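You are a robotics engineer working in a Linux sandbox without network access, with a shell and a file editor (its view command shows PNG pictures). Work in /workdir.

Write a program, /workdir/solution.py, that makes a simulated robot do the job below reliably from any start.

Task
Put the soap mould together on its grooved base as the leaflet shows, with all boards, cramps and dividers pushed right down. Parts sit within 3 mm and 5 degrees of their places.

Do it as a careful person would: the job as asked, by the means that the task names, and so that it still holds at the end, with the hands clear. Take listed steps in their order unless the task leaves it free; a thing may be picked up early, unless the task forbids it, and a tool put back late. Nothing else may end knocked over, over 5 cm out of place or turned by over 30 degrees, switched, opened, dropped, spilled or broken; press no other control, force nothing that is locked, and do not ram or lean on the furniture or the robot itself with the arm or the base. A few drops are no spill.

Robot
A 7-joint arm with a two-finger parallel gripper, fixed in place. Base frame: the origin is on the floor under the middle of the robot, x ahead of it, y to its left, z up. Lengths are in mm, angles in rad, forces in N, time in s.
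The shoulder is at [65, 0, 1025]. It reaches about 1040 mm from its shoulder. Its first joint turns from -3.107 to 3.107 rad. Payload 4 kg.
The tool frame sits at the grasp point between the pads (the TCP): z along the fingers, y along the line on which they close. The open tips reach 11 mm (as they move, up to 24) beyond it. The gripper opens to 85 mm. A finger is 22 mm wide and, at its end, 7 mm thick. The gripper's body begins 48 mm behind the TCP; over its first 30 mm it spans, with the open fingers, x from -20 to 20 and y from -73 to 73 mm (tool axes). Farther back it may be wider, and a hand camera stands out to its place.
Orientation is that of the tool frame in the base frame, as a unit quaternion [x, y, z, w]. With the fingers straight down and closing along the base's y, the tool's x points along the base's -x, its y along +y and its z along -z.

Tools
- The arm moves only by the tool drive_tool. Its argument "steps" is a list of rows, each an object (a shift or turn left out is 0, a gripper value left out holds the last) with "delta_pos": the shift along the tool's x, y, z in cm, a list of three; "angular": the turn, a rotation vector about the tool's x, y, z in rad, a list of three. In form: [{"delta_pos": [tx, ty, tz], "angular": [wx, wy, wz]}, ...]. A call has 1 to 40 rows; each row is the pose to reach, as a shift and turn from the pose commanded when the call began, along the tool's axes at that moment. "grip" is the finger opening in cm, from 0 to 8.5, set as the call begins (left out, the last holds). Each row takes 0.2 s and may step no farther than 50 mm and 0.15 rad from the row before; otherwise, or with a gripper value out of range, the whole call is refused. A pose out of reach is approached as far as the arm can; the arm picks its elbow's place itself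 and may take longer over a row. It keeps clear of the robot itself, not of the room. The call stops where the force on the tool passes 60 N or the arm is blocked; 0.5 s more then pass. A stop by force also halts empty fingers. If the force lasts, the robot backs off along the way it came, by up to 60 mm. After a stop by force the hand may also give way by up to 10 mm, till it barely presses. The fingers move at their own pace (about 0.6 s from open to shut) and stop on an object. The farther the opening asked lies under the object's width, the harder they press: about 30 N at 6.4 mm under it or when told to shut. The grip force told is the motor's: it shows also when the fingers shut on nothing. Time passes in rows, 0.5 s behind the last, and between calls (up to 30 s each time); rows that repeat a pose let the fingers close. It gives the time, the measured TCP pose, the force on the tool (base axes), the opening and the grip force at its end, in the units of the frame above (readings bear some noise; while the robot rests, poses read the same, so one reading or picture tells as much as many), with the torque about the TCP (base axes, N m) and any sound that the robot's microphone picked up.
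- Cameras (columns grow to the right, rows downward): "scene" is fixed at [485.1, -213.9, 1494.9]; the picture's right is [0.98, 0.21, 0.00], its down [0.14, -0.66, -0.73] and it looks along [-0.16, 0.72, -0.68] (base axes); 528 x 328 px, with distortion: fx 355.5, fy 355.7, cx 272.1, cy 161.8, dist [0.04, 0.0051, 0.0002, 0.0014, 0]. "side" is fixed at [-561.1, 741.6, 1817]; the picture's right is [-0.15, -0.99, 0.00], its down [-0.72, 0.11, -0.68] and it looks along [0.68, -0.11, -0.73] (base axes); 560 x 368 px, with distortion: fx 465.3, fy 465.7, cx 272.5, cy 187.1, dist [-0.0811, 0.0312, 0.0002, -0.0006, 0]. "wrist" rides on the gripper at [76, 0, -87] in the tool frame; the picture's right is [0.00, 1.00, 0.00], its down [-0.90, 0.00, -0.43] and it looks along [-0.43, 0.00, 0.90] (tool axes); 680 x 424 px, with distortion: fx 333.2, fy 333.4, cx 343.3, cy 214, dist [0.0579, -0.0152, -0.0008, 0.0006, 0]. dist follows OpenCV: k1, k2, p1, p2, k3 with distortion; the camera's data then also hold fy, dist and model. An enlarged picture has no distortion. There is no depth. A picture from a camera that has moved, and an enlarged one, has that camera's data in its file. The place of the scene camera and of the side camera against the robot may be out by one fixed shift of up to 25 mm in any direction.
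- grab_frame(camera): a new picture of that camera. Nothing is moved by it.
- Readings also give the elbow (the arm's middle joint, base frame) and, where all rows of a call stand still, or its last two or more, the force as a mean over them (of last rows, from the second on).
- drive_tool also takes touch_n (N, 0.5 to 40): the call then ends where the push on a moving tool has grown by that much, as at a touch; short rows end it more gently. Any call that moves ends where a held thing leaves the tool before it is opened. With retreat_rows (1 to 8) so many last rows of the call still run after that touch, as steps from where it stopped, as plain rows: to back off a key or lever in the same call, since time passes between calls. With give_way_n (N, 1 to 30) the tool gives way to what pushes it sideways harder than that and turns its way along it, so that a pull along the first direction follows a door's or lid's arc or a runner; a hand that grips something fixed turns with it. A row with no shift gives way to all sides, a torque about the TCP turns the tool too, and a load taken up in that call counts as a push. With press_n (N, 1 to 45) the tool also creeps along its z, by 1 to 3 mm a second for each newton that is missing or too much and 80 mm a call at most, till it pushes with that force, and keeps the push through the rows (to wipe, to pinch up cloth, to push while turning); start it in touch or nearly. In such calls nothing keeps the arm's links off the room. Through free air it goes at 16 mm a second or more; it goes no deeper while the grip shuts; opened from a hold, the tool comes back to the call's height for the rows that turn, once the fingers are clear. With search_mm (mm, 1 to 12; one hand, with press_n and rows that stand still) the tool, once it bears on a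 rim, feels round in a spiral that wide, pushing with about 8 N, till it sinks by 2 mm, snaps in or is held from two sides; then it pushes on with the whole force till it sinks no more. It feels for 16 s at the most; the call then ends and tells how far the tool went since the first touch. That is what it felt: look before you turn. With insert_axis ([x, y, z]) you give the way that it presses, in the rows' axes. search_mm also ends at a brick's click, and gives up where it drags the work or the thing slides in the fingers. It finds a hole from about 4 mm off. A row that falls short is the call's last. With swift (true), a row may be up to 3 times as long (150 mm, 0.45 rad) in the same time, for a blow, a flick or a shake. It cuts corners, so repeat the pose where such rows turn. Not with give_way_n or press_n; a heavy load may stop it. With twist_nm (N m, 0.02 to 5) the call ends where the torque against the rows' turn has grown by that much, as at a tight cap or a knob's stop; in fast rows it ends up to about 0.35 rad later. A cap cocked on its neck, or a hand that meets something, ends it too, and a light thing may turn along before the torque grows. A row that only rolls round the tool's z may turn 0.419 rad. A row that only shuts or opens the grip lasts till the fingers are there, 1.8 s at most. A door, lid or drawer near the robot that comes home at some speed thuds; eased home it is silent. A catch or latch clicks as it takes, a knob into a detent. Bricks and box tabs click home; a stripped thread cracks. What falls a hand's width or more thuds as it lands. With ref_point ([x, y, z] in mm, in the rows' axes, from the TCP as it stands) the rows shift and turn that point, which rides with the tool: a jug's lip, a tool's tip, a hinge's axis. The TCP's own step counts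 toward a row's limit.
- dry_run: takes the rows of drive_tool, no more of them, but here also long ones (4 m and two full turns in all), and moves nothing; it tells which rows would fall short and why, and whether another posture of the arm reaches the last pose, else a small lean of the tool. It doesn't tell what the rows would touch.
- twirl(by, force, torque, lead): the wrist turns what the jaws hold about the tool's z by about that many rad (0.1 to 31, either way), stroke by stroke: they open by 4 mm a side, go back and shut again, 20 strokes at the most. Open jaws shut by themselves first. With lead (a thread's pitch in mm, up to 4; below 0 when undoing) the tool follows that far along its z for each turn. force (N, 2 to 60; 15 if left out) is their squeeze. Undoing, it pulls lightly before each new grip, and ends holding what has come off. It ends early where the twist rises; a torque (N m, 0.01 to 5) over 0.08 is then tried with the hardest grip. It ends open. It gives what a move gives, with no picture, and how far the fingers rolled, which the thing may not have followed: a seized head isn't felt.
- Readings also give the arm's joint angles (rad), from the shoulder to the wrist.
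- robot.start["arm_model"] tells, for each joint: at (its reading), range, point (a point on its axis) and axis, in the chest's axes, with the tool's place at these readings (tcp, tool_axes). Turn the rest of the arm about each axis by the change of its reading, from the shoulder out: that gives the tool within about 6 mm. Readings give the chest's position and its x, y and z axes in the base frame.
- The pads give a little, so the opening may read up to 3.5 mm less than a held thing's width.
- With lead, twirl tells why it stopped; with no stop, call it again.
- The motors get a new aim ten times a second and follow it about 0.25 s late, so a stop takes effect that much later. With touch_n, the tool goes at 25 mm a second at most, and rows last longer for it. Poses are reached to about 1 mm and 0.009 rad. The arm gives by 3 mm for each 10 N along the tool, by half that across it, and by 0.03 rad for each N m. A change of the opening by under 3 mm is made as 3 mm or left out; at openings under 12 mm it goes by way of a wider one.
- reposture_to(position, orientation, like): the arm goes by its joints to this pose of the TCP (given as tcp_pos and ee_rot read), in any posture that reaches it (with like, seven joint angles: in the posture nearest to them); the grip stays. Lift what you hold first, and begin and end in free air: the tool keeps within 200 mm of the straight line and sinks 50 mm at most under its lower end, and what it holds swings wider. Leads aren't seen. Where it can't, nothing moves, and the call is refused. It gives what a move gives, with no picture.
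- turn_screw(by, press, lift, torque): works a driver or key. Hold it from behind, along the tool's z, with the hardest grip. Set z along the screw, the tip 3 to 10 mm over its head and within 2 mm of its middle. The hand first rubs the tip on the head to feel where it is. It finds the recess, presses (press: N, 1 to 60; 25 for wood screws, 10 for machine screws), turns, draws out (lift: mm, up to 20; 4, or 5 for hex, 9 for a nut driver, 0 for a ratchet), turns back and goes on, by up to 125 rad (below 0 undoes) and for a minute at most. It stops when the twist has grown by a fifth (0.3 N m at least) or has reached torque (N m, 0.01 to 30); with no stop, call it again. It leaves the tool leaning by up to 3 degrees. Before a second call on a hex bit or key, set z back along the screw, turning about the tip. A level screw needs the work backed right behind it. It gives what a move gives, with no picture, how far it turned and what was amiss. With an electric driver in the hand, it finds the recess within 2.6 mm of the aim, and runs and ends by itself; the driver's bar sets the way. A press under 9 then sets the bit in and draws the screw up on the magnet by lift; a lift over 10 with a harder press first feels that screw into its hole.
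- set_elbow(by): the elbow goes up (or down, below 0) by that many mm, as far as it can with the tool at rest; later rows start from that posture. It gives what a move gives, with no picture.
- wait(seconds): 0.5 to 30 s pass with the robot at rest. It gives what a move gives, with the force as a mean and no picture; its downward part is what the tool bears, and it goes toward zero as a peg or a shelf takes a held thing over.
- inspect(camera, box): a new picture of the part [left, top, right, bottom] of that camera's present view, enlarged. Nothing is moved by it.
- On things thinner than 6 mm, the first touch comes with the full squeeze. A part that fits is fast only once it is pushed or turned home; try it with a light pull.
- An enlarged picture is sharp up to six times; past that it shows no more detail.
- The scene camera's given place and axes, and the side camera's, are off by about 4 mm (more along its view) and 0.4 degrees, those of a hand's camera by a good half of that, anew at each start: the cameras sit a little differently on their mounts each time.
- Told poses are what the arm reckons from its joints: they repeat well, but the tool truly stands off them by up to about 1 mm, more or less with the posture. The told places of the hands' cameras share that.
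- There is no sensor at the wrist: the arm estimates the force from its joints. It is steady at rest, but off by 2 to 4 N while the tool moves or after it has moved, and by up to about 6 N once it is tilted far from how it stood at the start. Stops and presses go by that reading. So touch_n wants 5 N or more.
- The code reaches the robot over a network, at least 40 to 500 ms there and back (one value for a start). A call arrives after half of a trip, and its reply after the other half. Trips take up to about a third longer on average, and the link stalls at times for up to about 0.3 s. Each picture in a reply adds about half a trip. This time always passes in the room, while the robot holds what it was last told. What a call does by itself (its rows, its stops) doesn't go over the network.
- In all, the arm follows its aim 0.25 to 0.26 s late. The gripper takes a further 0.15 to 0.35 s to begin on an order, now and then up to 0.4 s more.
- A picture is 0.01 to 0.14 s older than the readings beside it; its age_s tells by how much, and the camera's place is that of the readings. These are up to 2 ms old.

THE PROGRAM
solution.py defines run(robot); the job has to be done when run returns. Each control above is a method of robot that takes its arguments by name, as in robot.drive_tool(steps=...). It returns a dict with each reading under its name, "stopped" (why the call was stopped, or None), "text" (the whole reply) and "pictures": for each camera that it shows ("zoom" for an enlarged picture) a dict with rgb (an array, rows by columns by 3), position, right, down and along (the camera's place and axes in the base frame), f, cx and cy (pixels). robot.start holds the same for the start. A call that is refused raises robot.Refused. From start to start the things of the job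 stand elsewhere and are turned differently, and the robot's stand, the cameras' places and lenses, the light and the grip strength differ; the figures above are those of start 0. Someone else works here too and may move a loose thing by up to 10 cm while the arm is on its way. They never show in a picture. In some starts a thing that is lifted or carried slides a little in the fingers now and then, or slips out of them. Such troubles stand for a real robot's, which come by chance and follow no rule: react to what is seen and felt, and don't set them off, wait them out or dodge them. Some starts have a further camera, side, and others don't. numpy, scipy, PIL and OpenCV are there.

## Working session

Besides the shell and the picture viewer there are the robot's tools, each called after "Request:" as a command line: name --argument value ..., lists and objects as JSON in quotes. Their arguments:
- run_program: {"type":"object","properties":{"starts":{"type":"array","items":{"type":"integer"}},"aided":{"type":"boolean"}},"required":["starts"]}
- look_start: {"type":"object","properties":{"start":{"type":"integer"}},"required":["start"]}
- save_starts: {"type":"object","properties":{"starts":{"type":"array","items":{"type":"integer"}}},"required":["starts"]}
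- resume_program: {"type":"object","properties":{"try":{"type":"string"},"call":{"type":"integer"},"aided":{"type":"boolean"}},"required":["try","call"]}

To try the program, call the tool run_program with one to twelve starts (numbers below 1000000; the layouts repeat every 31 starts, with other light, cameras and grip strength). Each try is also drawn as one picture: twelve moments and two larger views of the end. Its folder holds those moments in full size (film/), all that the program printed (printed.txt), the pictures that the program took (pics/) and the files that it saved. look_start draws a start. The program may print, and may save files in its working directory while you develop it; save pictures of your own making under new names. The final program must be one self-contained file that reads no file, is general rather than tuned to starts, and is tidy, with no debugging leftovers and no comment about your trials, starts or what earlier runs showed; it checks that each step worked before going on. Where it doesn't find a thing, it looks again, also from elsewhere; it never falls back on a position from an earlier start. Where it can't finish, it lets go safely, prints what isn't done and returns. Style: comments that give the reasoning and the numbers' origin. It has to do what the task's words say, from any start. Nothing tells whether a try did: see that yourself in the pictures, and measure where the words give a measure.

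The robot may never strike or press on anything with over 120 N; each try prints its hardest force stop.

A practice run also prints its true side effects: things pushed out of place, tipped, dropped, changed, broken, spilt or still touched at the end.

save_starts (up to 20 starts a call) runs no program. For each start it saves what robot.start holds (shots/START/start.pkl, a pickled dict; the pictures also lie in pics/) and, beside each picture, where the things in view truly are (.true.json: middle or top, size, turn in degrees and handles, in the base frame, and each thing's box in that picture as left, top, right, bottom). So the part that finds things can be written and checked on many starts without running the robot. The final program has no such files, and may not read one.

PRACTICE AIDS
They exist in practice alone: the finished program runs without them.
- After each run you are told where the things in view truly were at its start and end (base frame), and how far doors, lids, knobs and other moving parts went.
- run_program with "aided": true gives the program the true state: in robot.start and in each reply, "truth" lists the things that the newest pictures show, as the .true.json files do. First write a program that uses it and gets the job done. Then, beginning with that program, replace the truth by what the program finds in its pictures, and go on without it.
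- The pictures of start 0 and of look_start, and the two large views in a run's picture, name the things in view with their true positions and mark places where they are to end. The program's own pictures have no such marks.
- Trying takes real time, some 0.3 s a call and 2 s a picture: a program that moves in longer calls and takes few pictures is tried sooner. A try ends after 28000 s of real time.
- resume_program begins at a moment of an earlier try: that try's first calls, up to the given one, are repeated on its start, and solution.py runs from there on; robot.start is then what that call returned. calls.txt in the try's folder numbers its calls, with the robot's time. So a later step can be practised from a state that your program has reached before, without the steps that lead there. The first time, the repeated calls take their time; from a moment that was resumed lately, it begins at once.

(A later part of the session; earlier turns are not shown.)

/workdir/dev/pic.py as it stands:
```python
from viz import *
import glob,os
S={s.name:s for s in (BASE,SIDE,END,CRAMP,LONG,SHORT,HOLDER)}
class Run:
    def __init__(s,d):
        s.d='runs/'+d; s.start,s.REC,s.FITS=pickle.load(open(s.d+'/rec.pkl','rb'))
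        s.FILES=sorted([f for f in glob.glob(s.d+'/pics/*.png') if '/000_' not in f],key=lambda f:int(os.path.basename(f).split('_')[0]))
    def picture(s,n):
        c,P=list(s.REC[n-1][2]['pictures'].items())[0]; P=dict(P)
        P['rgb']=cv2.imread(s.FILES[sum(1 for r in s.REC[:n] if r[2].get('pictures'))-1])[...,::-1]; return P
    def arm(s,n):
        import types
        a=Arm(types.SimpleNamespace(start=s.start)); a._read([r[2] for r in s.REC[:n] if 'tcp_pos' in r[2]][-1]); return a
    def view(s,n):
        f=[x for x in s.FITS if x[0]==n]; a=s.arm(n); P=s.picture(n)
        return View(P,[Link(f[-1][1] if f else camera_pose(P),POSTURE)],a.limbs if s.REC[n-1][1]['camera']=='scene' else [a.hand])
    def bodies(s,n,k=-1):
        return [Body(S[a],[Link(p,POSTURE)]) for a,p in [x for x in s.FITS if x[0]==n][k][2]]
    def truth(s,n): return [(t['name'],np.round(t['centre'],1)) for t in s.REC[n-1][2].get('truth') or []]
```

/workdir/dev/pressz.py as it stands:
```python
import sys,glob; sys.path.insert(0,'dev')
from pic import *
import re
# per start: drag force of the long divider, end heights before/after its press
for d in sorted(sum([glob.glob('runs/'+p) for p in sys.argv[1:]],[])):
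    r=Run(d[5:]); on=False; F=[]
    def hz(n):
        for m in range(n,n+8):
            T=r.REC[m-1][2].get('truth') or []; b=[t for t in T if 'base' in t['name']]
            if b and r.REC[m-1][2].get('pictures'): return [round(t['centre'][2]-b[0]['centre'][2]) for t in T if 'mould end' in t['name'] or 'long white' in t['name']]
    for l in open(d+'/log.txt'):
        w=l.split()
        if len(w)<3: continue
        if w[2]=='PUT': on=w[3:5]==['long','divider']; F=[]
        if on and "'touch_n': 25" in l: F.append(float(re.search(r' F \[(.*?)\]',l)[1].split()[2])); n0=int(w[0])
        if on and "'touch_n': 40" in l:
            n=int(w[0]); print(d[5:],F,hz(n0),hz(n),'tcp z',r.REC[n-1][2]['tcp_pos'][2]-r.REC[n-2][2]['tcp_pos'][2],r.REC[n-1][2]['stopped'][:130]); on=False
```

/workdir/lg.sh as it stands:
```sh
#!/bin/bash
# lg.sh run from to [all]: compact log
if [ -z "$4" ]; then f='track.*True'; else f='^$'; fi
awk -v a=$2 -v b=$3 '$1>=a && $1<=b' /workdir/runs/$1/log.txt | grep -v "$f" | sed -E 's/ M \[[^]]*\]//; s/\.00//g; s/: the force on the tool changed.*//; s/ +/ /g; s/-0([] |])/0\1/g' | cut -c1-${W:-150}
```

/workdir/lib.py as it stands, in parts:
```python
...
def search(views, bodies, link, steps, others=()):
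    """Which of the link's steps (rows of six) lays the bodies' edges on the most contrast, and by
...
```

```bash
cd /workdir && cat src/c_fit.py src/d_find.py
```

```text
# ---------------------------------------------------------------------------------------------
# Measuring: the shapes' edges are fitted to the edges in the pictures
# ---------------------------------------------------------------------------------------------

class Link:
    """An uncertain pose: its estimate, what is expected of it and the expected error per axis."""

    def __init__(self, expected, spread=()):
        self.expect(expected, spread)

    def expect(self, expected, spread):
        self.value, self.expected = expected, expected
        self.spread = np.array(spread, float)


def spread(mm, rad):
    return (mm,) * 3 + (rad,) * 3


def chained(links):
    """The pose in the base frame behind each link of a chain."""
    return list(itertools.accumulate((link.value for link in links), np.matmul))


def clearance(shape, place, points):
    """How far the nearest of the points is from a shape at that place; below 0 if it is inside."""
    points = carry(inverse(place), points).T.copy()
    outside = np.maximum(shape.boxes[:, 0, :, None] - points, points - shape.boxes[:, 1, :, None])
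    return outside.max(1).min(initial=99)


class Body:
    """A shape at the end of a chain of links, one of which is its own."""

    def __init__(self, shape, links):
        self.shape, self.links, self.link = shape, links, links[-1]

    def attach(self, links, place, error, pivot=np.eye(4)):
        """Hangs the body on another chain. Its own link then moves it in the axes of the pivot."""
        self.link = Link(place @ pivot, error)
        self.links = links + [self.link, Link(inverse(pivot))]

    @property
    def pose(self):
        return chained(self.links)[-1]

    @property
    def corners(self):
        return carry(self.pose, self.shape.corners)

    @property
    def upright(self):
        return self.pose[2, 2] > np.cos(0.4)

    def hides(self, points, eye):
        """For each point, whether this body stands between it and the eye."""
        back = inverse(self.pose)
        points, eye = carry(back, points), carry(back, eye)
        enter, leave = 0.0, 1.0
        for axis in range(3):
            # Boxes are taken a hair smaller, so that an edge isn't hidden by its own faces.
            low, high = (self.shape.boxes[:, :, axis] + (0.03, -0.03)).T[:, :, None] - points[:, axis]
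            ray = eye[axis] - points[:, axis] + 1e-9
            low, high = low / ray, high / ray
            enter = np.maximum(enter, np.minimum(low, high))
            leave = np.minimum(leave, np.maximum(low, high))
        return (enter < leave).any(0)

    def overlaps(self, other):
        """Whether the line along this body's upper half runs into the other."""
        line = np.outer(np.linspace(-0.45, 0.45, 30), (self.shape.length, 0, 0))
        line[:, 2] = 0.8 * self.shape.height
        return clearance(other.shape, other.pose, carry(self.pose, line)) < 1.5


def camera_pose(picture):
    axes = np.column_stack([picture[name] for name in ("right", "down", "along")])
    return pose(Rotation.from_matrix(axes).as_matrix(), picture["position"])


class View:
    """A picture without its distortion, and the chain of links that leads to its camera."""

    def __init__(self, picture, links, screens=()):
        self.picture, self.links = picture, links
        self.f, self.middle = picture["f"], np.array([picture["cx"], picture["cy"]])
        self.image = np.asarray(picture["rgb"], np.float32)
        self.size = np.array(self.image.shape[1::-1])
        self.valid = np.ones(self.image.shape[:2], bool)
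        if "dist" in picture:
            plain = np.array([[self.f, 0, self.middle[0]], [0, self.f, self.middle[1]], [0, 0, 1]])
            lens = plain.copy()
            lens[1, 1] = picture["fy"]
            u, v = cv2.initUndistortRectifyMap(lens, np.array(picture["dist"], float), None, plain,
                                               tuple(self.size.tolist()), cv2.CV_32FC1)
            self.image = cv2.remap(self.image, u, v, cv2.INTER_CUBIC, borderMode=cv2.BORDER_REPLICATE)
            self.valid = (u >= 0) & (v >= 0) & (u <= self.size[0] - 1) & (v <= self.size[1] - 1)
        coarse = np.moveaxis(np.mgrid[2:self.size[0]:4, 2:self.size[1]:4], 0, -1)
        eye = self.pose[:3, 3]
        far, behind = eye + 3000 * self.rays(coarse.reshape(-1, 2)), np.zeros(coarse.shape[:2], np.float32)
        for screen in screens:
            behind[screen.hides(far, eye).reshape(behind.shape)] = 1
        self.valid &= cv2.resize(behind.T, tuple(self.size.tolist())) < 0.5
        self.valid = cv2.erode(self.valid.astype(np.uint8), np.ones((9, 9)), borderValue=0) > 0

    @property
    def pose(self):
        return chained(self.links)[-1]

    def project(self, points):
        """The pixels of points in the base frame, and their depths."""
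        local = carry(inverse(self.pose), points)
        depth = np.maximum(local[..., 2], 1.0)
        return self.f * local[..., :2] / depth[..., None] + self.middle, depth

    def rays(self, pixels):
        flat = (pixels - self.middle) / self.f
        return np.concatenate([flat, np.ones_like(flat[..., :1])], -1) @ self.pose[:3, :3].T

    def onto_level(self, pixels, z):
        """Where the pixels' rays meet the level plane at height z."""
        eye, rays = self.pose[:3, 3], self.rays(pixels)
        return eye + rays * (z - eye[2]) / np.minimum(rays[..., 2:], -1e-3)

    def cells(self, points):
        """The rows and columns of points; those outside fall on the picture's invalid rim."""
        pixels = np.clip(np.rint(self.project(points)[0]), 0, self.size - 1).astype(int)
        return pixels[..., 1], pixels[..., 0]

    def frames(self, points):
        return (abs(self.project(points)[0] / self.size - 0.5) < 0.5).all(-1)

    def without(self, bodies):
        """The same view with the edges of these bodies masked."""
        known, mask = Probes(self, bodies, (), 1), self.valid.astype(np.uint8)
        pieces = known.pixels[:, None] + known.span[:, None] * [[-0.7], [0.7]]
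        cv2.polylines(mask, np.rint(pieces).astype(np.int32), False, 0, 3)
        masked = copy.copy(self)
        masked.valid = mask > 0
        return masked

    def sees(self, points, bodies=()):
        """For each point, whether it is in the picture and hidden by neither hand nor bodies."""
        seen = self.valid[self.cells(points)]
        for body in bodies:
            seen[seen] = ~body.hides(points[seen], self.pose[:3, 3])
        return seen

    def colours(self, pixels):
        grid = pixels.reshape(len(pixels), -1, 2).astype(np.float32)
        out = cv2.remap(self.image, grid, None, cv2.INTER_LINEAR, borderMode=cv2.BORDER_REPLICATE)
        return out.reshape(pixels.shape[:-1] + (3,))

    def redness(self):
        """About -0.08 on the green bench, 0 on the white dividers and over 0.15 on all wood."""
        red, green, _ = cv2.split(cv2.GaussianBlur(self.image, (0, 0), 0.8))
        return (red - green) / (red + green + 8)

    def segments(self):
        """Straight lines in brightness and in hue (dark wood differs from the bench only in hue)."""
        planes = 16 * np.sqrt(self.image[..., 0].clip(0)), 100 + 400 * self.redness
        found = [cv2.createLineSegmentDetector().detect(plane.clip(0, 255).astype(np.uint8))[0]
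                 for plane in planes]
        return np.concatenate([np.zeros((0, 2, 2))]
                              + [lines.reshape(-1, 2, 2) for lines in found if lines is not None])

    def slopes(self):
        """How clearly an edge runs near each pixel (0 to 1), with its normal's angle doubled."""
        image = np.log(cv2.GaussianBlur(self.image, (0, 0), 0.7).clip(0) + 20)
        slope = cv2.Sobel(image, -1, 1, 0) / 8 + 1j * cv2.Sobel(image, -1, 0, 1) / 8
        doubled = ndimage.gaussian_filter((slope ** 2).sum(2), 1.3)
        return doubled / (abs(doubled) + 0.04 ** 2)


class Probes:
    """Short pieces of the bodies' visible edges in one view, each with the contrast across it."""

    PIECE = 12          # px; averaging along a piece brings out faint wood-on-wood edges in the grain
    SCATTER = 0.3       # px; the error of one piece
    ROUNDING = 0.15     # mm; that of a whole edge, since the real ones are rounded by half a millimetre

    def __init__(self, view, bodies, others, reach):
        self.view, self.bodies = view, bodies
        self._lay_out(list(bodies) + list(others))
        if len(self.owner):
            self._read_contrast(reach)

    def _lay_out(self, hiders):
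        view = self.view
        edges = np.concatenate([body.shape.edges for body in self.bodies])
        placed = np.concatenate([carry(body.pose, body.shape.edges) for body in self.bodies])
        owner = np.repeat(np.arange(len(self.bodies)), [len(b.shape.edges) for b in self.bodies])
        ends = view.project(placed)[0]
        count = np.linalg.norm(ends[:, 1] - ends[:, 0], axis=1) / self.PIECE
        count = np.clip(np.ceil(count), 1, 80).astype(int)
        edge = np.repeat(np.arange(len(edges)), count)
        index = np.arange(len(edge)) - np.repeat(np.cumsum(count) - count, count)

        def along(lines, part):
            share = ((index + part) / count[edge])[:, None]
            return lines[edge, 0] + (lines[edge, 1] - lines[edge, 0]) * share

        first, last = along(placed, 0.15), along(placed, 0.85)
        span = view.project(last)[0] - view.project(first)[0]
        length = np.linalg.norm(span, axis=1)
        keep = length > 2
        keep[keep] = view.sees(first[keep], hiders)
        keep[keep] = view.sees(last[keep], hiders)
        self.points, self.edge, self.owner = along(edges, 0.5)[keep], edge[keep], owner[edge[keep]]
        self.pixels, depth = view.project(along(placed, 0.5)[keep])
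        self.span, self.px_per_mm = span[keep], view.f / depth
        self.normal = self.span[:, ::-1] * [1, -1] / length[keep, None]
        # Shading shifts a whole edge alike, so a long edge doesn't count for all of its pieces.
        pieces = np.bincount(self.edge, minlength=1)[self.edge]
        self.weight = np.minimum(length[keep] / 7, 1) / (1 + pieces / 8)
        # Two edges under 2.5 px apart blur into one, which then tells little about either.
        a, b = cKDTree(self.pixels).query_pairs(self.PIECE, output_type="ndarray").T
        gap = self.pixels[a] - self.pixels[b]
        merged = ((self.edge[a] != self.edge[b])
                  & (abs((self.normal[a] * self.normal[b]).sum(1)) > 0.95)
                  & (abs((gap * self.normal[a]).sum(1)) < 2.5)
                  & (np.linalg.norm(gap, axis=1) < 1 + 0.5 * (length[keep][a] + length[keep][b])))
        self.weight[np.r_[a[merged], b[merged]]] *= 0.25
        self.certainty = 1 / (self.SCATTER ** 2 / self.weight + pieces * (self.ROUNDING * self.px_per_mm) ** 2)

    def _read_contrast(self, reach):
        self.radius = int(np.clip(reach * np.median(self.px_per_mm), 3, 110)) + 6
        across = np.arange(-self.radius, self.radius + 1.0)
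        grid = (self.pixels[:, None, None] + self.normal[:, None, None] * across[:, None, None]
                + self.span[:, None, None] * np.linspace(-0.5, 0.5, 7)[:, None])
        profile = self.view.colours(grid).mean(2)
        slope = np.linalg.norm(ndimage.gaussian_filter1d(profile, 0.8, 1, order=1), axis=2)
        # Broad slopes are soft shadows and grain. What is left is rated against the brightness
        # nearby, so that an edge in the arm's shadow counts like one in the light.
        sharp = slope - ndimage.grey_opening(slope, size=(1, 11))
        level = ndimage.uniform_filter1d(np.linalg.norm(profile, axis=2), 7, 1)
        ratio = (sharp / (1.5 + 0.02 * level)) ** 1.5
        self.contrast = ratio / (1 + ratio)
        left, mid, right = slope[:, :-2], slope[:, 1:-1], slope[:, 2:]
        peaks = np.where((mid > left) & (mid >= right), self.contrast[:, 1:-1], 0)
        places = across[1:-1] + np.clip((right - left) / (4 * mid - 2 * (left + right) + 1e-6), -1, 1)
        best = np.argsort(-peaks, axis=1)[:, :6]
        self.peak_at = np.take_along_axis(places, best, 1)
        self.peak_contrast = np.take_along_axis(peaks, best, 1)

    def follow(self):
        """Each piece as things now stand: its place, how far it has moved across itself in the
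        picture (px), and how that changes as it moves in the base frame."""
        poses = np.array([body.pose for body in self.bodies])[self.owner]
        places = np.einsum("nij,nj->ni", poses[:, :3, :3], self.points) + poses[:, :3, 3]
        pixels, depth = self.view.project(places)
        moved = ((pixels - self.pixels) * self.normal).sum(1)
        inward = -((pixels - self.view.middle) * self.normal).sum(1)
        gain = np.c_[self.view.f * self.normal, inward] / depth[:, None]
        return places, moved, gain @ self.view.pose[:3, :3].T

    def jacobian(self, links):
        places, _, gain = self.follow()
        out = np.zeros((len(places), len(links), 6))
        chains = [(body.links, self.owner == i, 1) for i, body in enumerate(self.bodies)]
        for chain, rows, sign in chains + [(self.view.links, self.owner >= 0, -1)]:
            for link, at in zip(chain, chained(chain)):
                if link in links:
                    lever = np.cross(places[rows] - at[:3, 3], gain[rows])
                    out[rows, links.index(link)] += sign * np.c_[gain[rows] @ at[:3, :3],
                                                                 lever @ at[:3, :3]]
        return out.reshape(len(places), -1)

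    def match(self, mm):
        """For each piece, the way to the likeliest edge within about that many mm, and its trust."""
        misses = self.peak_at - self.follow()[1][:, None]
        width = np.maximum(mm * self.px_per_mm, 0.8)[:, None]
        trust = self.peak_contrast * np.exp(-0.5 * (misses / width) ** 2)
        best = np.arange(len(misses)), trust.argmax(1)
        return misses[best], trust[best]


def probe(views, bodies, others, reach):
    sets = (Probes(view, bodies, others, reach) for view in views)
    return [probes for probes in sets if len(probes.owner)]


def fit(views, bodies, links, others=(), reach=1.5):
    """Adjusts the links so that the bodies' edges meet those in the views, from up to about
    `reach` mm off. `others` only hide."""
    prior = np.concatenate([link.spread for link in links]) ** -2.0
    for widths in (np.geomspace(reach, 0.4, 5), (0.4, 0.3, 0.2, 0.2)):
        sets = probe(views, bodies, others, 2.5 * widths[0])
        jacobians = [probes.jacobian(links) for probes in sets]
        for width in widths:
            normal = np.diag(prior)
            pull = prior * np.concatenate([difference(link.value, link.expected) for link in links])
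            for probes, jacobian in zip(sets, jacobians):
                miss, trust = probes.match(width)
                weighted = jacobian.T * (trust * probes.certainty)
                normal += weighted @ jacobian
                pull += weighted @ miss
            for link, step in zip(links, np.linalg.solve(normal, pull).reshape(-1, 6)):
                link.value = link.value @ offset(step)


def search(views, bodies, link, steps, others=()):
    """Which of the link's steps (rows of six) lays the bodies' edges on the most contrast, and by
    how many edge pieces' worth it beats staying. This gets past the neighbouring edges on which
    a fit from farther off would catch."""
    size = max(body.shape.length for body in bodies) / 2
    reach = abs(steps[:, :3]).max() * 1.4 + abs(steps[:, 3:]).max() * size
    score = -1e-3 * np.linalg.norm(steps * spread(1, size), axis=1)     # the shortest in a tie
    for probes in probe(views, bodies, others, reach):
        contrast = np.pad(probes.contrast * probes.weight[:, None], ((0, 0), (1, 1)))
        for gain, row in zip(probes.jacobian([link]), contrast):
            score += row.take((steps @ gain + probes.radius + 1.5).astype(int), mode="clip")
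            score -= row[probes.radius + 1]
    return steps[score.argmax()], score.max()


def lattice(**axes):
    """All steps on a grid; each named axis is given as (limit, spacing)."""
    ranges = []
    for name in ("x", "y", "z", "roll", "pitch", "yaw"):
        limit, spacing = axes.get(name, (0, 1))
        count = int(round(limit / spacing))
        ranges.append(np.arange(-count, count + 1) * spacing)
    return np.stack(np.meshgrid(*ranges), -1).reshape(-1, 6)


def support(views, bodies, others=(), mm=0.4):
    """How well the bodies' visible edges show in the views (0 to 1), and how many pieces are visible."""
    found = total = 0.0
    for probes in probe(views, bodies, others, 2 * mm):
        found += (probes.match(mm)[1] * probes.weight).sum()
        total += probes.weight.sum()
    return found / max(total, 1.0), total


# ---------------------------------------------------------------------------------------------
# Finding: a part's top face is a level rectangle of known size, height and colour
# ---------------------------------------------------------------------------------------------

def rectangles(views, length, width, z):
    """Middles (x + iy) and directions of the rectangles at height z that have one of the views'
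    straight lines on a long edge."""
    middles, directions = [np.zeros(0, complex)], [np.zeros(0, complex)]
    for view in views:
        for first, last in view.onto_level(view.segments, z) @ [1, 1j, 0]:
            size = abs(last - first)
            if max(25 + 0.1 * length, 0.6 * width) < size < 1.1 * length:
                along = (last - first) / size
                slack = abs(length - size) / 2 + 2
                places = np.arange(-slack, slack, 2.5) + np.array([[0.5j], [-0.5j]]) * width
                middles.append((first + last) / 2 + along * places.ravel())
                directions.append(np.full(places.size, along))
    return np.concatenate(middles), np.concatenate(directions)


def at_level(flat, z):
    return np.stack([flat.real, flat.imag, np.full(flat.shape, z)], -1)


def coloured(views, points, white):
    """For each row of points, the share that shows wood, or a divider's white."""
    hits = seen = 0.0
    for view in views:
        cells = view.cells(points)
        if white:
            bench = np.median(view.image[::8, ::8, 2])
            fitting = (abs(view.redness[cells]) < 0.11) & (view.image[cells][..., 2] > 1.7 * bench)
        else:
            fitting = view.redness[cells] > 0.07
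        hits, seen = hits + (fitting & view.valid[cells]), seen + view.valid[cells]
    return ((hits + 0.04) / (seen + 0.1)).mean(-1)


def outlined(views, points, along, facing=lambda eye: True):
    """For each row of points, how well edges run through them in the directions `along`."""
    hits = seen = 0.0
    for view in views:
        cells, eye = view.cells(points), view.pose[:3, 3]
        sight = np.cross(points - eye, along) @ view.pose[:3, :2] @ [1, -1j] + 1e-9     # an edge's normal
        counts = view.valid[cells] & facing(eye)
        hits = hits + np.maximum((view.slopes[cells] * sight / sight.conj()).real, 0) * counts
        seen = seen + counts
    return ((hits + 0.03) / (seen + 0.1)).mean(-1)


def top_faces(views, length, width, z, white=False, count=5):
    """The likeliest places of such a face: (score, pose of its middle), the best first."""
    middles, along = (column[:, None] for column in rectangles(views, length, width, z))
    stations = np.linspace(-0.47, 0.47, 14) * length
    inside = middles + along * (stations + 0.2j * width * (-1) ** np.arange(14))
    score = coloured(views, at_level(inside, z), white)
    middles, along, score = (column[score > 0.55] for column in (middles, along, score))
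    for sign in (-1, 1):
        edge = middles + along * (stations + 0.5j * sign * width)
        end = middles + along * (0.5 * sign * length + 1j * width * np.linspace(-0.3, 0.3, 5))
        score = score * outlined(views, at_level(edge, z), at_level(along, 0))
        score = score * (0.2 + 0.8 * outlined(views, at_level(end, z), at_level(1j * along, 0)))
    found = []
    while len(found) < count and score.max(initial=0) > 0.05:
        best = score.argmax()
        middle, direction = middles[best, 0], along[best, 0]
        found.append((score[best], shift(middle.real, middle.imag, z) @ turn(z=np.angle(direction))))
        apart = (middles[:, 0] - middle) / direction
        score[(abs(apart.real) < length / 3) & (abs(apart.imag) < 3 + width / 3)] = 0
    return found


def face_grooves(views, body):
    """Turns a board that is grooved on one face the right way round: seen from above, the
    grooves are dark gaps in its bright top."""
    shape, link = body.shape, body.link
    gaps = [(x, 4.5, shape.height) for x in (-END_X, END_X)] if shape is SIDE else [(0, 3.5, shape.height)]
    darker = 0.0
    for view, gap in itertools.product(views, gaps):
        pair = carry(body.pose, [gap, np.multiply(gap, (1, -1, 1))])
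        if view.sees(pair).all():
            darker += np.diff(view.colours(view.project(pair)[0])[:, 0])[0]
    if darker < 0:
        link.value, link.expected = link.value @ HALF_TURN, link.expected @ HALF_TURN
    return abs(darker)


# ---------------------------------------------------------------------------------------------
# Finding a fallen part: one of its edges is placed by two views, and the part is turned about it
# ---------------------------------------------------------------------------------------------

def new_lines(view, white):
    """The view's straight lines that aren't masked and have a part's colour on a side."""
    lines = view.segments[np.linalg.norm(np.diff(view.segments, axis=1)[:, 0], axis=1) > 18]
    run = np.diff(lines, axis=1)
    aside = 1.5 * run[..., ::-1] * (1, -1) / np.linalg.norm(run, axis=2, keepdims=True)
    pixels = lines[:, :1] + run * np.linspace(0.1, 0.9, 6)[:, None]
    shares = [coloured([view], view.pose[:3, 3] + 400 * view.rays(pixels + way), white) for way in (aside, -aside)]
    return lines[np.maximum(*shares) > 0.6]


def lines_in_space(views, level, over_bench, white, count=70):
    """The likeliest straight edges near the bench, each as its two ends."""
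    rays, found = [view.rays(new_lines(view, white)) for view in views], [np.zeros((0, 2, 3))]
    for (view, own), (other, theirs) in itertools.permutations(zip(views, rays), 2):
        eye, normals = view.pose[:3, 3], np.cross(theirs[:, 0], theirs[:, 1])
        depths = normals @ (other.pose[:3, 3] - eye) / (own @ normals.T + 1e-9)
        ends = eye + own[:, None] * depths.transpose(0, 2, 1)[..., None]
        # The edge's middle has to lie between the ends of the other view's line, too.
        middles = ends.mean(2) - other.pose[:3, 3]
        between = (np.cross(middles, theirs[:, 0]) * np.cross(middles, theirs[:, 1])).sum(2) < 0
        found.append(ends[between & (abs(ends[..., 2] - level - 165) < 170).all(2)])
    ends = np.concatenate(found)
    ends = ends[(np.linalg.norm(ends[:, 1] - ends[:, 0], axis=1) > 28) & over_bench(ends.mean(1))]
    run = np.diff(ends, axis=1)
    score = outlined(views, ends[:, :1] + run * np.linspace(0.05, 0.95, 8)[:, None], run)
    score *= np.linalg.norm(run[:, 0], axis=1) ** 0.2
    best = []
    while len(best) < count and score.max(initial=0) > 0:
        best.append(ends[score.argmax()])
        first, last = best[-1]
        off = np.linalg.norm(np.cross(ends - first, last - first), axis=2) / np.linalg.norm(last - first)
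        score[off.max(1) < 3] = 0
    return best


def likeness(views, shape, places):
    """How much the views look like the shape in each of the places."""
    def placed(points):
        return np.einsum("nij,mj->nmi", places[:, :3, :3], points)

    points, along, outward, inside = shape.landmarks
    views = [view for view in views if view.frames(places[:, :3, 3]).mean() > 0.3]

    def facing(eye):
        local = np.einsum("nij,ni->nj", places[:, :3, :3], eye - places[:, :3, 3])
        return ((local[:, None] - points) * outward).max(2) > 0

    if not views:
        return np.zeros(len(places))
    return (outlined(views, placed(points) + places[:, None, :3, 3], placed(along), facing)
            * coloured(views, placed(inside) + places[:, None, :3, 3], shape in DIVIDERS))


def fallen_places(views, shape, level, over_bench, count=8):
    """The likeliest poses of a part that may lie in any way, the best first."""
    corner = shift(0, -shape.width / 2, -shape.height)
    crosswise = turn(y=np.pi / 2) @ shift(shape.length / 2, -shape.width / 2, -shape.height / 2)
    rolls = np.array([way @ turn(x=angle) for way in (np.eye(4), HALF_TURN) for angle in np.arange(0, 6.28, 0.05)])
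    rated = []
    for first, last in lines_in_space(views, level, over_bench, shape in DIVIDERS):
        size = np.linalg.norm(last - first)
        line = pose(Rotation.align_vectors(last - first, (1, 0, 0))[0].as_matrix(), (first + last) / 2)
        for edge, length in ((corner, shape.length), (crosswise, shape.height)):
            turned = line @ rolls
            turned = turned[((turned @ edge)[:, 2] @ np.c_[shape.corners, np.ones(8)].T).min(1) > level - 6]
            if not 0.2 * length < size < length + 15 or not len(turned):
                continue
            slides = np.array([shift(x) for x in lattice(x=(abs(length - size) / 2 + 3, 2.5))[:, 0]])
            for best in turned[np.argsort(-likeness(views, shape, turned @ edge))[:3]]:
                scores = likeness(views, shape, best @ slides @ edge)
                rated.append((scores.max(), best @ slides[scores.argmax()] @ edge))
    found = []
    for _, place in sorted(rated, key=lambda entry: -entry[0]):
        middle = carry(place, shape.middle)
        if all(np.linalg.norm(middle - carry(other, shape.middle)) > 4 for other in found):
            found.append(place)
    return found[:count]


class Ground:
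    """A map, in cells of 10 mm round the base, of where the bench is bare but for the known bodies."""

    def __init__(self, views, level, bodies):
        self.corner = bodies[0].pose[:2, 3] - 800
        points = at_level((np.moveaxis(np.mgrid[:161, :161], 0, -1) * 10 + self.corner) @ [1, 1j], level)
        colours = np.array([np.log(cv2.blur(view.image, (5, 5)).clip(0) + 10)[view.cells(points)] for view in views])
        seen = np.array([view.sees(points, bodies) for view in views])
        colours -= np.median(colours[seen & (colours[..., 0] < colours[..., 1] + 0.05)], axis=0)
        plain = (np.ptp(colours, axis=-1) < 0.25) & (abs(colours.mean(-1) + 0.1) < 0.6)
        bare = ((plain & seen).sum(0) >= 0.6 * seen.sum(0)) & np.any([view.sees(points) for view in views], 0)
        self.bare = ndimage.grey_closing(ndimage.median_filter(bare, 5), 7)     # scuffs and shadows don't count

    def cells(self, points):
        return np.moveaxis(points[..., :2] - self.corner, -1, 0) / 10

    def room(self, bodies):
        """A function that tells how far points are from these bodies and from all unknown things."""
        free = self.bare.copy()
        for body in bodies:
            hull = cv2.convexHull(np.rint(self.cells(body.corners)[::-1].T).astype(np.int32))
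            free &= cv2.fillConvexPoly(np.zeros(free.shape, np.uint8), hull, 1) == 0
        room = 10 * ndimage.distance_transform_edt(free)
        return lambda points: ndimage.map_coordinates(room, self.cells(points), order=1)
```

```bash
cd /workdir && cat dev/drop.py dev/ed.py; for r in runs/0{13,14,15,16,17,18,19,20,21,22,23,24,25,26,33}_*; do [ -f $r/log.txt ] && awk -v r=$r '/PICK/{p=$4" "$5; n++} /left the|leaves|no longer held|slipp/{print r, n, p, $1, $2}' $r/log.txt; done | head -40; grep -h -o "stopped in[^,]*,[^,]*\|stopped[^)]*" runs/026*/log.txt | cut -c1-70 | sed -E 's/[0-9]+/N/g' | sort | uniq -c
```

```text
# ---- practice only: lets parts go on the way, to try the recovery
_rng=np.random.default_rng(); _PLAN=[]
_drive=Arm.drive; _put=Job.put
def _dropping(arm,goals,opening=None,touch=None,**kw):
    u=_ST.pop('drop',None)
    if u is None: return _drive(arm,goals,opening,touch,**kw)
    i=max(int(u*len(goals)),2); _drive(arm,goals[:i]); _drive(arm,(goals[i:]+goals[-1:]*4)[:4],arm.opening+9); _drive(arm,[arm.aim]*3)
    _log('DROPPED %.2f'%u); _drive(arm,[arm.aim]*4,0)
    raise Trouble('DROP %s %.2f'%(_ST['job'].bench.held.shape.name[-7:],u))
Arm.drive=_dropping
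def _put2(j,seat):
    if seat.shape in _PLAN and not seat.takes(j.bench.base,j.bench.held) and (_rng.random()<0.5 or sum(s.shape is seat.shape and not s.part for s in j.bench.seats)<=_PLAN.count(seat.shape)):
        _PLAN.remove(seat.shape); _ST['drop']=_rng.uniform(*_RANGE)
    _put(j,seat)
Job.put=_put2
_init2=Job.__init__
def _ji(j,r):
    _init2(j,r); j.steps=j.steps[:_STEPS]
    if _STEPS<5: ins=j.inspect; j.inspect=lambda seats,look:ins([s for s in seats if s.part],look)
Job.__init__=_ji
def sub(path,old,new):
    path='/workdir/'+path
    s=open(path).read(); assert s.count(old)==1,(path,old,s.count(old)); open(path,'w').write(s.replace(old,new))
def between(path,a,b,new):
    path='/workdir/'+path
    s=open(path).read(); assert s.count(a)==1,(path,a,s.count(a)); i=s.index(a); j=s.index(b,i) if b else len(s); open(path,'w').write(s[:i]+new+s[j:])
runs/020_start8 1 long side 43 88.2
runs/020_start8 1 long side 43 88.2
runs/020_start8 1 long side <run_path>.Trouble: the
runs/021_start8 5 cramp [315.4 317 337.0
runs/021_start8 5 cramp [315.4 317 337.0
runs/021_start8 5 cramp [315.4 <run_path>.Trouble: the
runs/023_start14 3 short end 116 182.8
runs/023_start14 5 cramp [341.3 183 277.7
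runs/023_start14 5 cramp [341.3 183 277.7
runs/023_start5 6 cramp [449.2 323 392.2
runs/023_start5 6 cramp [449.2 323 392.2
runs/024_start5 3 short end 100 171.9
runs/024_start5 3 short end 100 171.9
runs/025_start7 2 long side 64 123.0
runs/025_start7 2 long side 64 123.0
runs/026_start1 2 long side 63 108.1
runs/026_start1 2 long side 63 108.1
runs/026_start13 1 long side 36 95.8
runs/026_start13 1 long side 36 95.8
runs/026_start19 2 long side 62 119.9
runs/026_start19 2 long side 62 119.9
runs/026_start19 3 long side 91 176.1
runs/026_start19 3 long side 91 176.1
runs/026_start9 2 long side 62 131.4
runs/026_start9 2 long side 62 131.4
      2 stopped (stopped in row N: the held thing left the tool; the commande
      3 stopped (stopped in row N: the held thing left the tool; the commanded
      7 stopped in row N: the force on the tool changed by as much 
      2 stopped in row N: the force on the tool changed by as much a
      2 stopped in row N: the held thing left the tool; the command thud
      3 stopped in row N: the held thing left the tool; the commande
```

```bash
cd /workdir && cat dev/gate.py; python3 dev/gate.py 'runs/033_*' | head -50; grep -n "MISS" runs/03[3-6]*/log.txt | cut -c1-170
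```

```text
import sys,glob; sys.path.insert(0,'dev')
from pic import *
import re
for d in sorted(sum([glob.glob('runs/'+p) for p in sys.argv[1:]],[])):
    r=Run(d[5:]); rows=[]; cur=None; te=0; F=None; out=[]
    for l in open(d+'/log.txt'):
        w=l.split()
        if len(w)<3: continue
        if w[2]=='PUT': cur=[] if w[3:5]==['short','divider'] else None; tes=[]; out.append((cur,tes))
        if cur is None: continue
        if 'truth-est [' in l: tes.append(float(l.split('[')[1].split()[0]))
        if w[2]=='drive': F=float(re.search(r' F \[(.*?)\]',l)[1].split()[2])
        if w[2] in('lined','sunk'):
            n=int(w[0]); p=[x for x in r.FITS if x[0]<=n][-1][2][-1][1]; sg=np.sign(p[:2,0]@p[:2,3])
            cur.append(('%s%s:%+.1f/%.0f%s'%(w[2][0],w[3],sg*float(w[5]),F,'!' if 'MISS' in l else ''),sg))
    for cur,tes in out:
        if cur: print(d[5:8]+d[14:].rjust(3),'e%+.1f'%(np.mean(tes[:8] or [0])*cur[0][1]),' '.join(c[0] for c in cur[:6]))
runs/033_start44/log.txt:78:  80  120.7  sunk 15 x -1.0 y 0.1 -0.6 z -0.0 5.7 F [3.6 -0.2 5.4] lag 2.8 MISS
runs/033_start48/log.txt:43:  51   84.6  sunk 15 x -0.8 y -0.3 0.8 z 0.7 5.8 F [0.4 -0.4 2.5] lag 1.9 MISS
runs/033_start48/log.txt:55:  60   89.9  sunk 15 x 0.0 y 0.6 0.7 z 0.5 5.6 F [2.1 -1.4 4.6] lag 3.3 MISS
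runs/033_start53/log.txt:449: 390  374.6  sunk 69 x -1.1 y -0.5 0.7 z -0.3 7.5 F [9.3 -1.0 22.9] lag 14.8 MISS
runs/033_start53/log.txt:488: 417  388.1  sunk 49 x -0.2 y -0.3 0.3 z 10.4 7.1 F [11.2 0.3 43.3] lag 30.2 MISS
runs/033_start53/log.txt:514: 439  400.2  sunk 49 x 0.2 y -0.1 -0.2 z 8.5 8.1 F [21.4 -2.7 46.3] lag 32.2 MISS
runs/033_start53/log.txt:538: 457  410.3  sunk 49 x -0.5 y 0.1 0.4 z 8.1 8.8 F [18.9 -4.5 46.4] lag 31.6 MISS
runs/033_start53/log.txt:571: 488  426.1  sunk 49 x -0.6 y -0.5 -0.3 z 8.3 8.1 F [15.9 -1.5 46.6] lag 31.6 MISS
runs/033_start53/log.txt:595: 506  436.3  sunk 49 x -0.6 y 0.4 0.3 z 7.9 9.1 F [15.9 -3.1 46.4] lag 31.5 MISS
runs/033_start59/log.txt:40:  45   90.6  sunk 15 x -0.5 y -0.1 -0.3 z -0.3 4.7 F [0.6 0.7 3.9] lag 1.8 MISS
runs/033_start60/log.txt:40:  45   86.0  sunk 15 x -1.0 y -0.0 0.5 z 0.4 5.7 F [0.0 0.8 4.9] lag 2.7 MISS
runs/035_start10/log.txt:44:  52   97.4  sunk 15 x -0.1 y 0.7 0.1 z 4.6 -0.2 F [0.5 -0.7 5.6] lag 2.8 MISS
runs/036_start10/log.txt:85:  88  144.2  sunk 15 x -0.8 y -0.0 -0.1 z 0.0 6.3 F [3.8 -0.8 6.1] lag 2.9 MISS
runs/036_start4/log.txt:353: 317  482.9  sunk 69 x 0.3 y 0.5 -0.1 z 7.1 -1.2 F [-6.7 -2.2 20.7] lag 10.4 MISS
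runs/036_start4/log.txt:763: 756 1210.6  sunk 69 x -0.0 y 0.3 -0.1 z 6.6 -3.1 F [-5.7 -2.0 21.3] lag 10.5 MISS
```

```bash
cd /workdir && python3 dev/gate.py '033_*' | head -40; W=170 ./lg.sh 033_start53 375 400 all
```

```text
033 35 e-0.3 l95:-0.1/-1 s84:+1.2/7 s80:+1.4/8 l81:-0.0/6 s69:+0.8/7 s60:+1.0/8
033 35 e-0.2 l95:-0.1/-1 s84:+0.6/4 s80:+0.7/5 l81:+0.3/4 s69:-0.1/5 s60:-0.0/4
033 35 e-0.0 l95:+0.1/-1 s84:-0.1/3 s80:+0.3/4 l80:+0.0/4 s69:+0.8/4 s60:+0.7/5
033 38 e-0.3 l95:-0.2/0 s84:+0.4/6 s80:+0.9/11 l80:-0.2/8 s69:-0.1/10 s60:-0.1/12
033 38 e-0.2 l95:-0.0/-0 s84:+0.5/6 s80:+1.1/2 l77:+0.4/2 s69:-0.5/8 s60:-0.5/4
033 38 e-0.1 l95:-0.1/2 s84:+0.2/6 s80:+0.5/6 l81:+0.1/4 s69:+0.1/5 s60:-0.2/6
033 42 e+0.9 l95:-0.1/1 s84:-0.1/5 s80:-0.2/5 l81:-0.2/5 s69:-0.6/6 s60:+0.0/4
033 42 e-0.1 l95:-0.3/2 s84:+0.3/8 s80:+0.3/6 l79:+0.3/6 s69:+0.3/8 s60:+0.3/6
033 42 e-0.2 l95:+0.1/0 s84:+0.7/8 s80:+0.6/8 l79:+0.4/6 s69:+0.3/10 s60:+0.5/10
033 44 e+0.3 l95:-0.2/0 s84:-0.5/4 s80:+0.3/6 l81:+0.3/6 s69:+0.7/7 s60:-0.3/6
033 44 e+0.1 l95:+0.1/1 s84:-0.4/7 s80:-0.3/4 l78:-0.2/4 s69:-0.3/5 s60:-0.1/7
033 44 e-0.3 l95:-0.1/1 s84:-0.1/5 s80:+0.5/9 l80:-0.2/7 s69:+0.3/10 s60:+1.1/10
033 48 e+0.5 l95:-0.1/-2 s84:+0.7/3 s80:+1.0/4 l81:-0.2/1 s69:-0.5/2 s60:-0.7/6
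033 48 e+0.6 l95:+0.0/-1 s84:-0.1/5 s80:-0.2/3 l79:-0.2/3 s69:+0.1/11 s60:+0.2/10
033 48 e+0.6 l95:+0.1/1 s84:+0.3/8 s80:+0.4/9 l81:+0.1/8 s69:+0.1/6 s60:-0.0/8
033 52 e+0.2 l95:-0.3/2 s84:+1.7/9 s80:+2.0/10 l82:+1.2/8 s69:-0.5/7 s60:-0.6/9
033 52 e+0.3 l95:+0.4/1 s84:+0.5/5 s80:+0.6/6 l81:+0.4/6 s69:-0.1/5 s60:-0.1/5
033 52 e-0.1 l95:+0.1/1 s84:+1.4/6 s80:+1.5/6 l81:+0.2/5 s69:-0.3/6 s60:-0.3/6
033 53 e-0.6 l95:+0.3/0 s84:+0.5/7 s80:+0.7/6 l80:-0.1/6 s69:+0.2/6 s60:-0.1/6
033 53 e-0.2 l95:-0.2/-0 s84:+1.3/9 s80:+2.0/12 l82:+0.5/8 s69:+1.1/22! l80:-0.1/-2
033 53 e-0.2 l95:+0.4/1 s84:+0.9/5 s80:+1.6/6 l80:+0.4/5 s69:-0.8/5 s60:-1.1/7
033 55 e-0.0 l95:-0.3/1 s84:+0.7/8 s80:+1.2/8 l81:+0.5/4 s69:-0.2/7 s60:-0.5/8
033 55 e-0.1 l95:-0.1/1 s84:-0.0/4 s80:-0.0/5 l81:-0.3/2 s69:+0.1/6 s60:+0.5/7
033 55 e+0.1 l95:-0.2/1 s84:+0.4/6 s80:+0.6/10 l82:+0.3/9 s69:+0.6/12 s60:+0.3/12
033 56 e-0.4 l95:-0.3/0 s84:+0.5/4 s80:+0.4/6 l81:+0.3/1 s69:+1.3/5 s60:+1.2/5
033 56 e+0.0 l95:-0.2/1 s84:-0.5/7 s80:+0.2/5 l78:+0.0/1 s69:-0.2/4 s60:-0.3/2
033 56 e+0.6 l95:+0.4/1 s84:-0.1/4 s80:-0.1/6 l81:+0.3/4 s69:+0.8/9 s60:+0.5/7
033 58 e-0.0 l95:+0.1/1 s84:+0.6/6 s80:+0.7/6 l80:+0.0/6 s69:+0.2/5 s60:-0.5/6
033 58 e+0.1 l95:-0.0/-0 s84:+0.2/7 s80:+0.7/8 l81:+0.1/9 s69:-0.0/8 s60:+0.1/10
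033 58 e+0.1 l95:+0.1/1 s84:+0.3/5 s80:+1.2/6 l81:+0.4/5 s69:-0.2/6 s60:-0.9/3
033 59 e+0.6 l95:+0.3/0 s84:+1.3/6 s80:+1.4/6 l80:+0.2/5 s69:-0.8/5 s60:-0.7/4
033 59 e+0.2 l95:+0.0/0 s84:+0.5/4 s80:-0.2/4 l81:-0.2/4 s69:-0.1/6 s60:+0.1/6
033 59 e-0.2 l95:+0.0/1 s84:-0.0/6 s80:+0.3/9 l81:+0.3/9 s69:+0.2/9 s60:-0.0/9
033 60 e+0.1 l95:+0.0/2 s84:+0.9/7 s80:+0.2/10 l81:+0.2/10 s69:+0.0/10 s60:-0.4/11
033 60 e-0.1 l95:+0.2/1 s84:+0.5/6 s80:+0.9/8 l81:+0.3/6 s69:+0.4/8 s60:+0.0/9
033 60 e+0.0 l95:+0.2/2 s84:+0.6/6 s80:+0.7/6 l80:-0.0/4 s69:+0.3/6 s60:+0.0/6
 376 369.3 drive [0 -0.71 0.01|-11 0 0]x1 F [-0.4 0.6 7.1] w 4.0 
 378 370.1 drive [0 0.35 0|6 0 -3]x1 F [0.0 0.2 7.3] w 4.0 
 380 371.0 drive [0 0.14 0|2 0 2]x1 F [-0.3 -0.1 7.1] w 4.0 
 382 371.0 track short divider held True 0.86/11 0.68/38 [-0.15 -0.11 0.60|-1 2 0] 
 382 371.0 track truth-est [-0.1 -0.1 -0.7] True
 382 371.0 track base True 0.79/168 0.75/120 [0.08 0.26 0|0 0 1] top[1.29 0.09 0.10|1 -1 -2]
 383 372.1 drive [-0.48 -1.01 0.78|-9 5 0]x1 F [0.3 -0.2 8.3] w 4.0 
 384 372.1 lined 82 x -0.5 y -0.1 0.6 z -0.9 -0.8
 385 373.3 drive [-1.66 -0.05 11.70|0 0 0]x3 {'touch_n': 25.0} F [-3.2 -4.9 17.5] w 4.0 
 387 373.3 track short divider held True 0.90/11 0.71/36 [0.07 0.17 -0.40|0 -2 -3] 
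 387 373.3 track truth-est [0.2 0.8 -0.6] True
 387 373.3 track base True 0.78/168 0.73/121 [0.06 -0.09 0|0 0 0] top[1.16 -0.15 0.36|1 -1 -2]
 388 374.6 drive [-0.89 -0.03 6.26|0 0 0]x2 {'touch_n': 25.0} F [-7.4 -8.1 22.2] w 4.0 
 390 374.6 track short divider held True 0.87/12 0.73/33 [-1.08 0.14 0.94|0 -61 -2] 
 390 374.6 track truth-est [-0.1 0.4 -0.4] True
 390 374.6 track base True 0.77/173 0.76/120 [-0.06 -0.09 0|0 0 0] top[1.07 -0.27 0.22|0 0 -2]
 390 374.6 sunk 69 x -1.1 y -0.5 0.7 z -0.3 7.5 F [9.3 -1.0 22.9] lag 14.8 MISS
 391 376.5 drive [2.36 0.08 -16.65|0 0 0]x5 F [-0.7 -1.4 -1.3] w 4.0 
 392 377.3 drive [3.52 1.40 -5.32|8 -56 -6]x1 F [-1.1 0.3 -3.5] w 4.0 
 394 377.3 track short divider held True 0.87/12 0.67/36 [-0.15 -0.05 0.25|0 -8 1] 
 394 377.3 track truth-est [0.5 0.7 -0.4] True
 394 377.3 track base True 0.48/181 0.55/119 [-0.22 -0.12 0|0 0 -1] top[0.97 0.03 0.11|0 -1 -1]
 395 378.3 drive [-0.17 -0.72 -0.02|-5 -13 1]x1 F [-0.4 1.5 -1.9] w 4.0 
 396 378.3 lined 80 x 0.1 y 0.3 0.2 z -0.4 -0.2
 397 379.5 drive [-0.77 -0.02 10.63|0 0 0]x3 {'touch_n': 25.0} F [0.9 -1.2 2.5] w 4.0 
 399 379.5 track short divider held True 0.91/12 0.74/33 [0.44 0.09 -0.26|0 4 -2] 
 399 379.5 track truth-est [-0.2 1.2 -0.5] True
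 399 379.5 track base True 0.77/177 0.76/120 [-0.17 0.35 0|0 0 2] top[0.99 -0.03 0.37|2 0 -3]
 399 379.5 sunk 69 x 0.1 y -0.4 -0.1 z 1.6 1.0 F [0.5 1.4 2.5] lag 1.1 
 400 381.0 drive [-0.75 -0.02 10.30|0 0 0]x3 {'touch_n': 25.0} F [1.1 -1.4 10.8] w 4.0 
```

```bash
cd /workdir && cat > dev/strokes.py <<'E'
import sys,glob,re,collections
for d in sorted(sum([glob.glob('runs/'+p) for p in sys.argv[1:]],[])):
    cur=None; n=0; out=[]; Fs=[]
    for l in open(d+'/log.txt'):
        w=l.split()
        if len(w)<3: continue
        if w[2]=='PUT': cur=' '.join(w[3:5]); n=0; Fs=[]; out.append('|') if 'divider' in cur else None
        if not cur or 'divider' not in cur: continue
        if w[2]=='drive' and "'touch_n': 25.0" in l: Fs.append('%.0f'%float(re.search(r' F \[(.*?)\]',l)[1].split()[2]))
        if w[2]=='sunk':
            if w[3] not in('80','60'): out.append('%s%s:%s%s'%(cur[0],w[3],','.join(Fs),'!' if 'MISS' in l else ''))
            Fs=[]
    print(d[5:8],d[14:],*out)
E
python3 dev/strokes.py '033_*' '036_start4' '036_start15'; python3 dev/pressz.py '033_*' | head -30
```

```text
033 35 | l69:5,6 | s84:5,7 s69:7 s49:6,8 | s84:4 s69:5 s49:4 | s84:3 s69:4 s49:0,4
033 38 | l69:3 | s84:7,6 s69:11,10 s49:10 | s84:4,6 s69:7,8 s49:3 | s84:4,6 s69:5 s49:7
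033 42 | l69:6,7 | s84:5 s69:6 s49:4 | s84:7,8 s69:8 s49:6 | s84:7,8 s69:10 s49:11
033 44 | l69:6,7 | s84:4 s69:7 s49:7 | s84:6,7 s69:5 s49:8,9 | s84:5 s69:10 s49:8
033 48 | l69:4 | s84:3 s69:2 s49:4 | s84:3,5 s69:10,11 s49:10 | s84:7,8 s69:6 s49:7
033 52 | l69:4,7 | s84:6,9 s69:7 s49:9 | s84:5 s69:5 s49:4 | s84:6 s69:6 s49:6
033 53 | l69:4,5 | s84:6,7 s69:6 s49:16,6 | s84:7,9 s69:18,22! s69:2 s49:24,36,38,44! s49:12,23,35,46! s49:10,21,35,46! s49:11,22,33,47! s49:10,22,34,46! | s84:5 s69:5 s49:7,6
033 55 | l69:5 | s84:7,8 s69:7 s49:8 | s84:4 s69:5,6 s49:7 | s84:6 s69:12 s49:10
033 56 | l69:6 | s84:4 s69:5 s49:14,11 | s84:5,7 s69:4 s49:5,6 | s84:4 s69:8,9 s49:8
033 58 | l69:4,5 | s84:6,6 s69:5 s49:7 | s84:3,7 s69:17,8 s49:9 | s84:5 s69:6 s49:6
033 59 | l69:4,7 | s84:4,6 s69:5 s49:7 | s84:4 s69:14,6 s49:5 | s84:5,6 s69:9 s49:8
033 60 | l69:5 | s84:6,7 s69:10 s49:19,10 | s84:4,6 s69:8 s49:9 | s84:5,6 s69:6 s49:13,9
036 15 | | l69:2 | | s84:5,7 s69:7 s49:6 | s84:6 s69:7 s49:7 | s84:5 s69:6 s49:6,6
036 4 | | s84:5,8 s69:15,20! s69:1 s49:-0 | | s84:2 s69:2 s49:6,6 | s84:5,6 s69:15,21! | | | | | | | | |
033_start35 [4.9, 6.2, 10.1] [39, 39, 47] [40, 39, 46] tcp z -11.800000000000068 stopped in row 10: the force on the tool changed by as much as was asked; the commanded pose now lies on the row's line, as far al
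033_start38 [3.1, 5.8] [39, 39, 47] [39, 39, 46] tcp z -9.799999999999955 stopped in row 10: the force on the tool changed by as much as was asked; the commanded pose now lies on the row's line, as far al
033_start42 [5.8, 6.6, 8.5] [39, 38, 46] [41, 41, 46] tcp z -11.200000000000045 stopped in row 10: the force on the tool changed by as much as was asked; the commanded pose now lies on the row's line, as far al
033_start44 [5.9, 7.1, 9.1] [39, 39, 46] [39, 39, 46] tcp z -11.599999999999909 stopped in row 9: the force on the tool changed by as much as was asked; the commanded pose now lies on the row's line, as far alo
033_start48 [4.3, 6.5] [39, 39, 46] [39, 39, 46] tcp z -11.899999999999977 stopped in row 9: the force on the tool changed by as much as was asked; the commanded pose now lies on the row's line, as far alo
033_start52 [4.1, 6.9, 8.7] [39, 39, 47] [39, 39, 46] tcp z -11.599999999999909 stopped in row 10: the force on the tool changed by as much as was asked; the commanded pose now lies on the row's line, as far al
033_start53 [3.9, 5.3, 9.5] [39, 39, 47] [39, 39, 46] tcp z -11.899999999999977 stopped in row 10: the force on the tool changed by as much as was asked; the commanded pose now lies on the row's line, as far al
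033_start55 [4.8, 9.2] [39, 39, 46] [39, 39, 46] tcp z -11.5 stopped in row 10: the force on the tool changed by as much as was asked; the commanded pose now lies on the row's line, as far al
033_start56 [6.1, 7.2] [38, 38, 46] [40, 40, 46] tcp z -11.399999999999977 stopped in row 10: the force on the tool changed by as much as was asked; the commanded pose now lies on the row's line, as far al
033_start58 [4.3, 5.4, 7.3] [38, 38, 46] [38, 38, 46] tcp z -12.0 stopped in row 10: the force on the tool changed by as much as was asked; the commanded pose now lies on the row's line, as far al
033_start59 [4.4, 6.9, 9.7] [38, 38, 46] [38, 38, 46] tcp z -11.600000000000023 stopped in row 10: the force on the tool changed by as much as was asked; the commanded pose now lies on the row's line, as far al
033_start60 [4.8, 5.6] [38, 38, 46] [39, 39, 46] tcp z -12.099999999999909 stopped in row 10: the force on the tool changed by as much as was asked; the commanded pose now lies on the row's line, as far al
```

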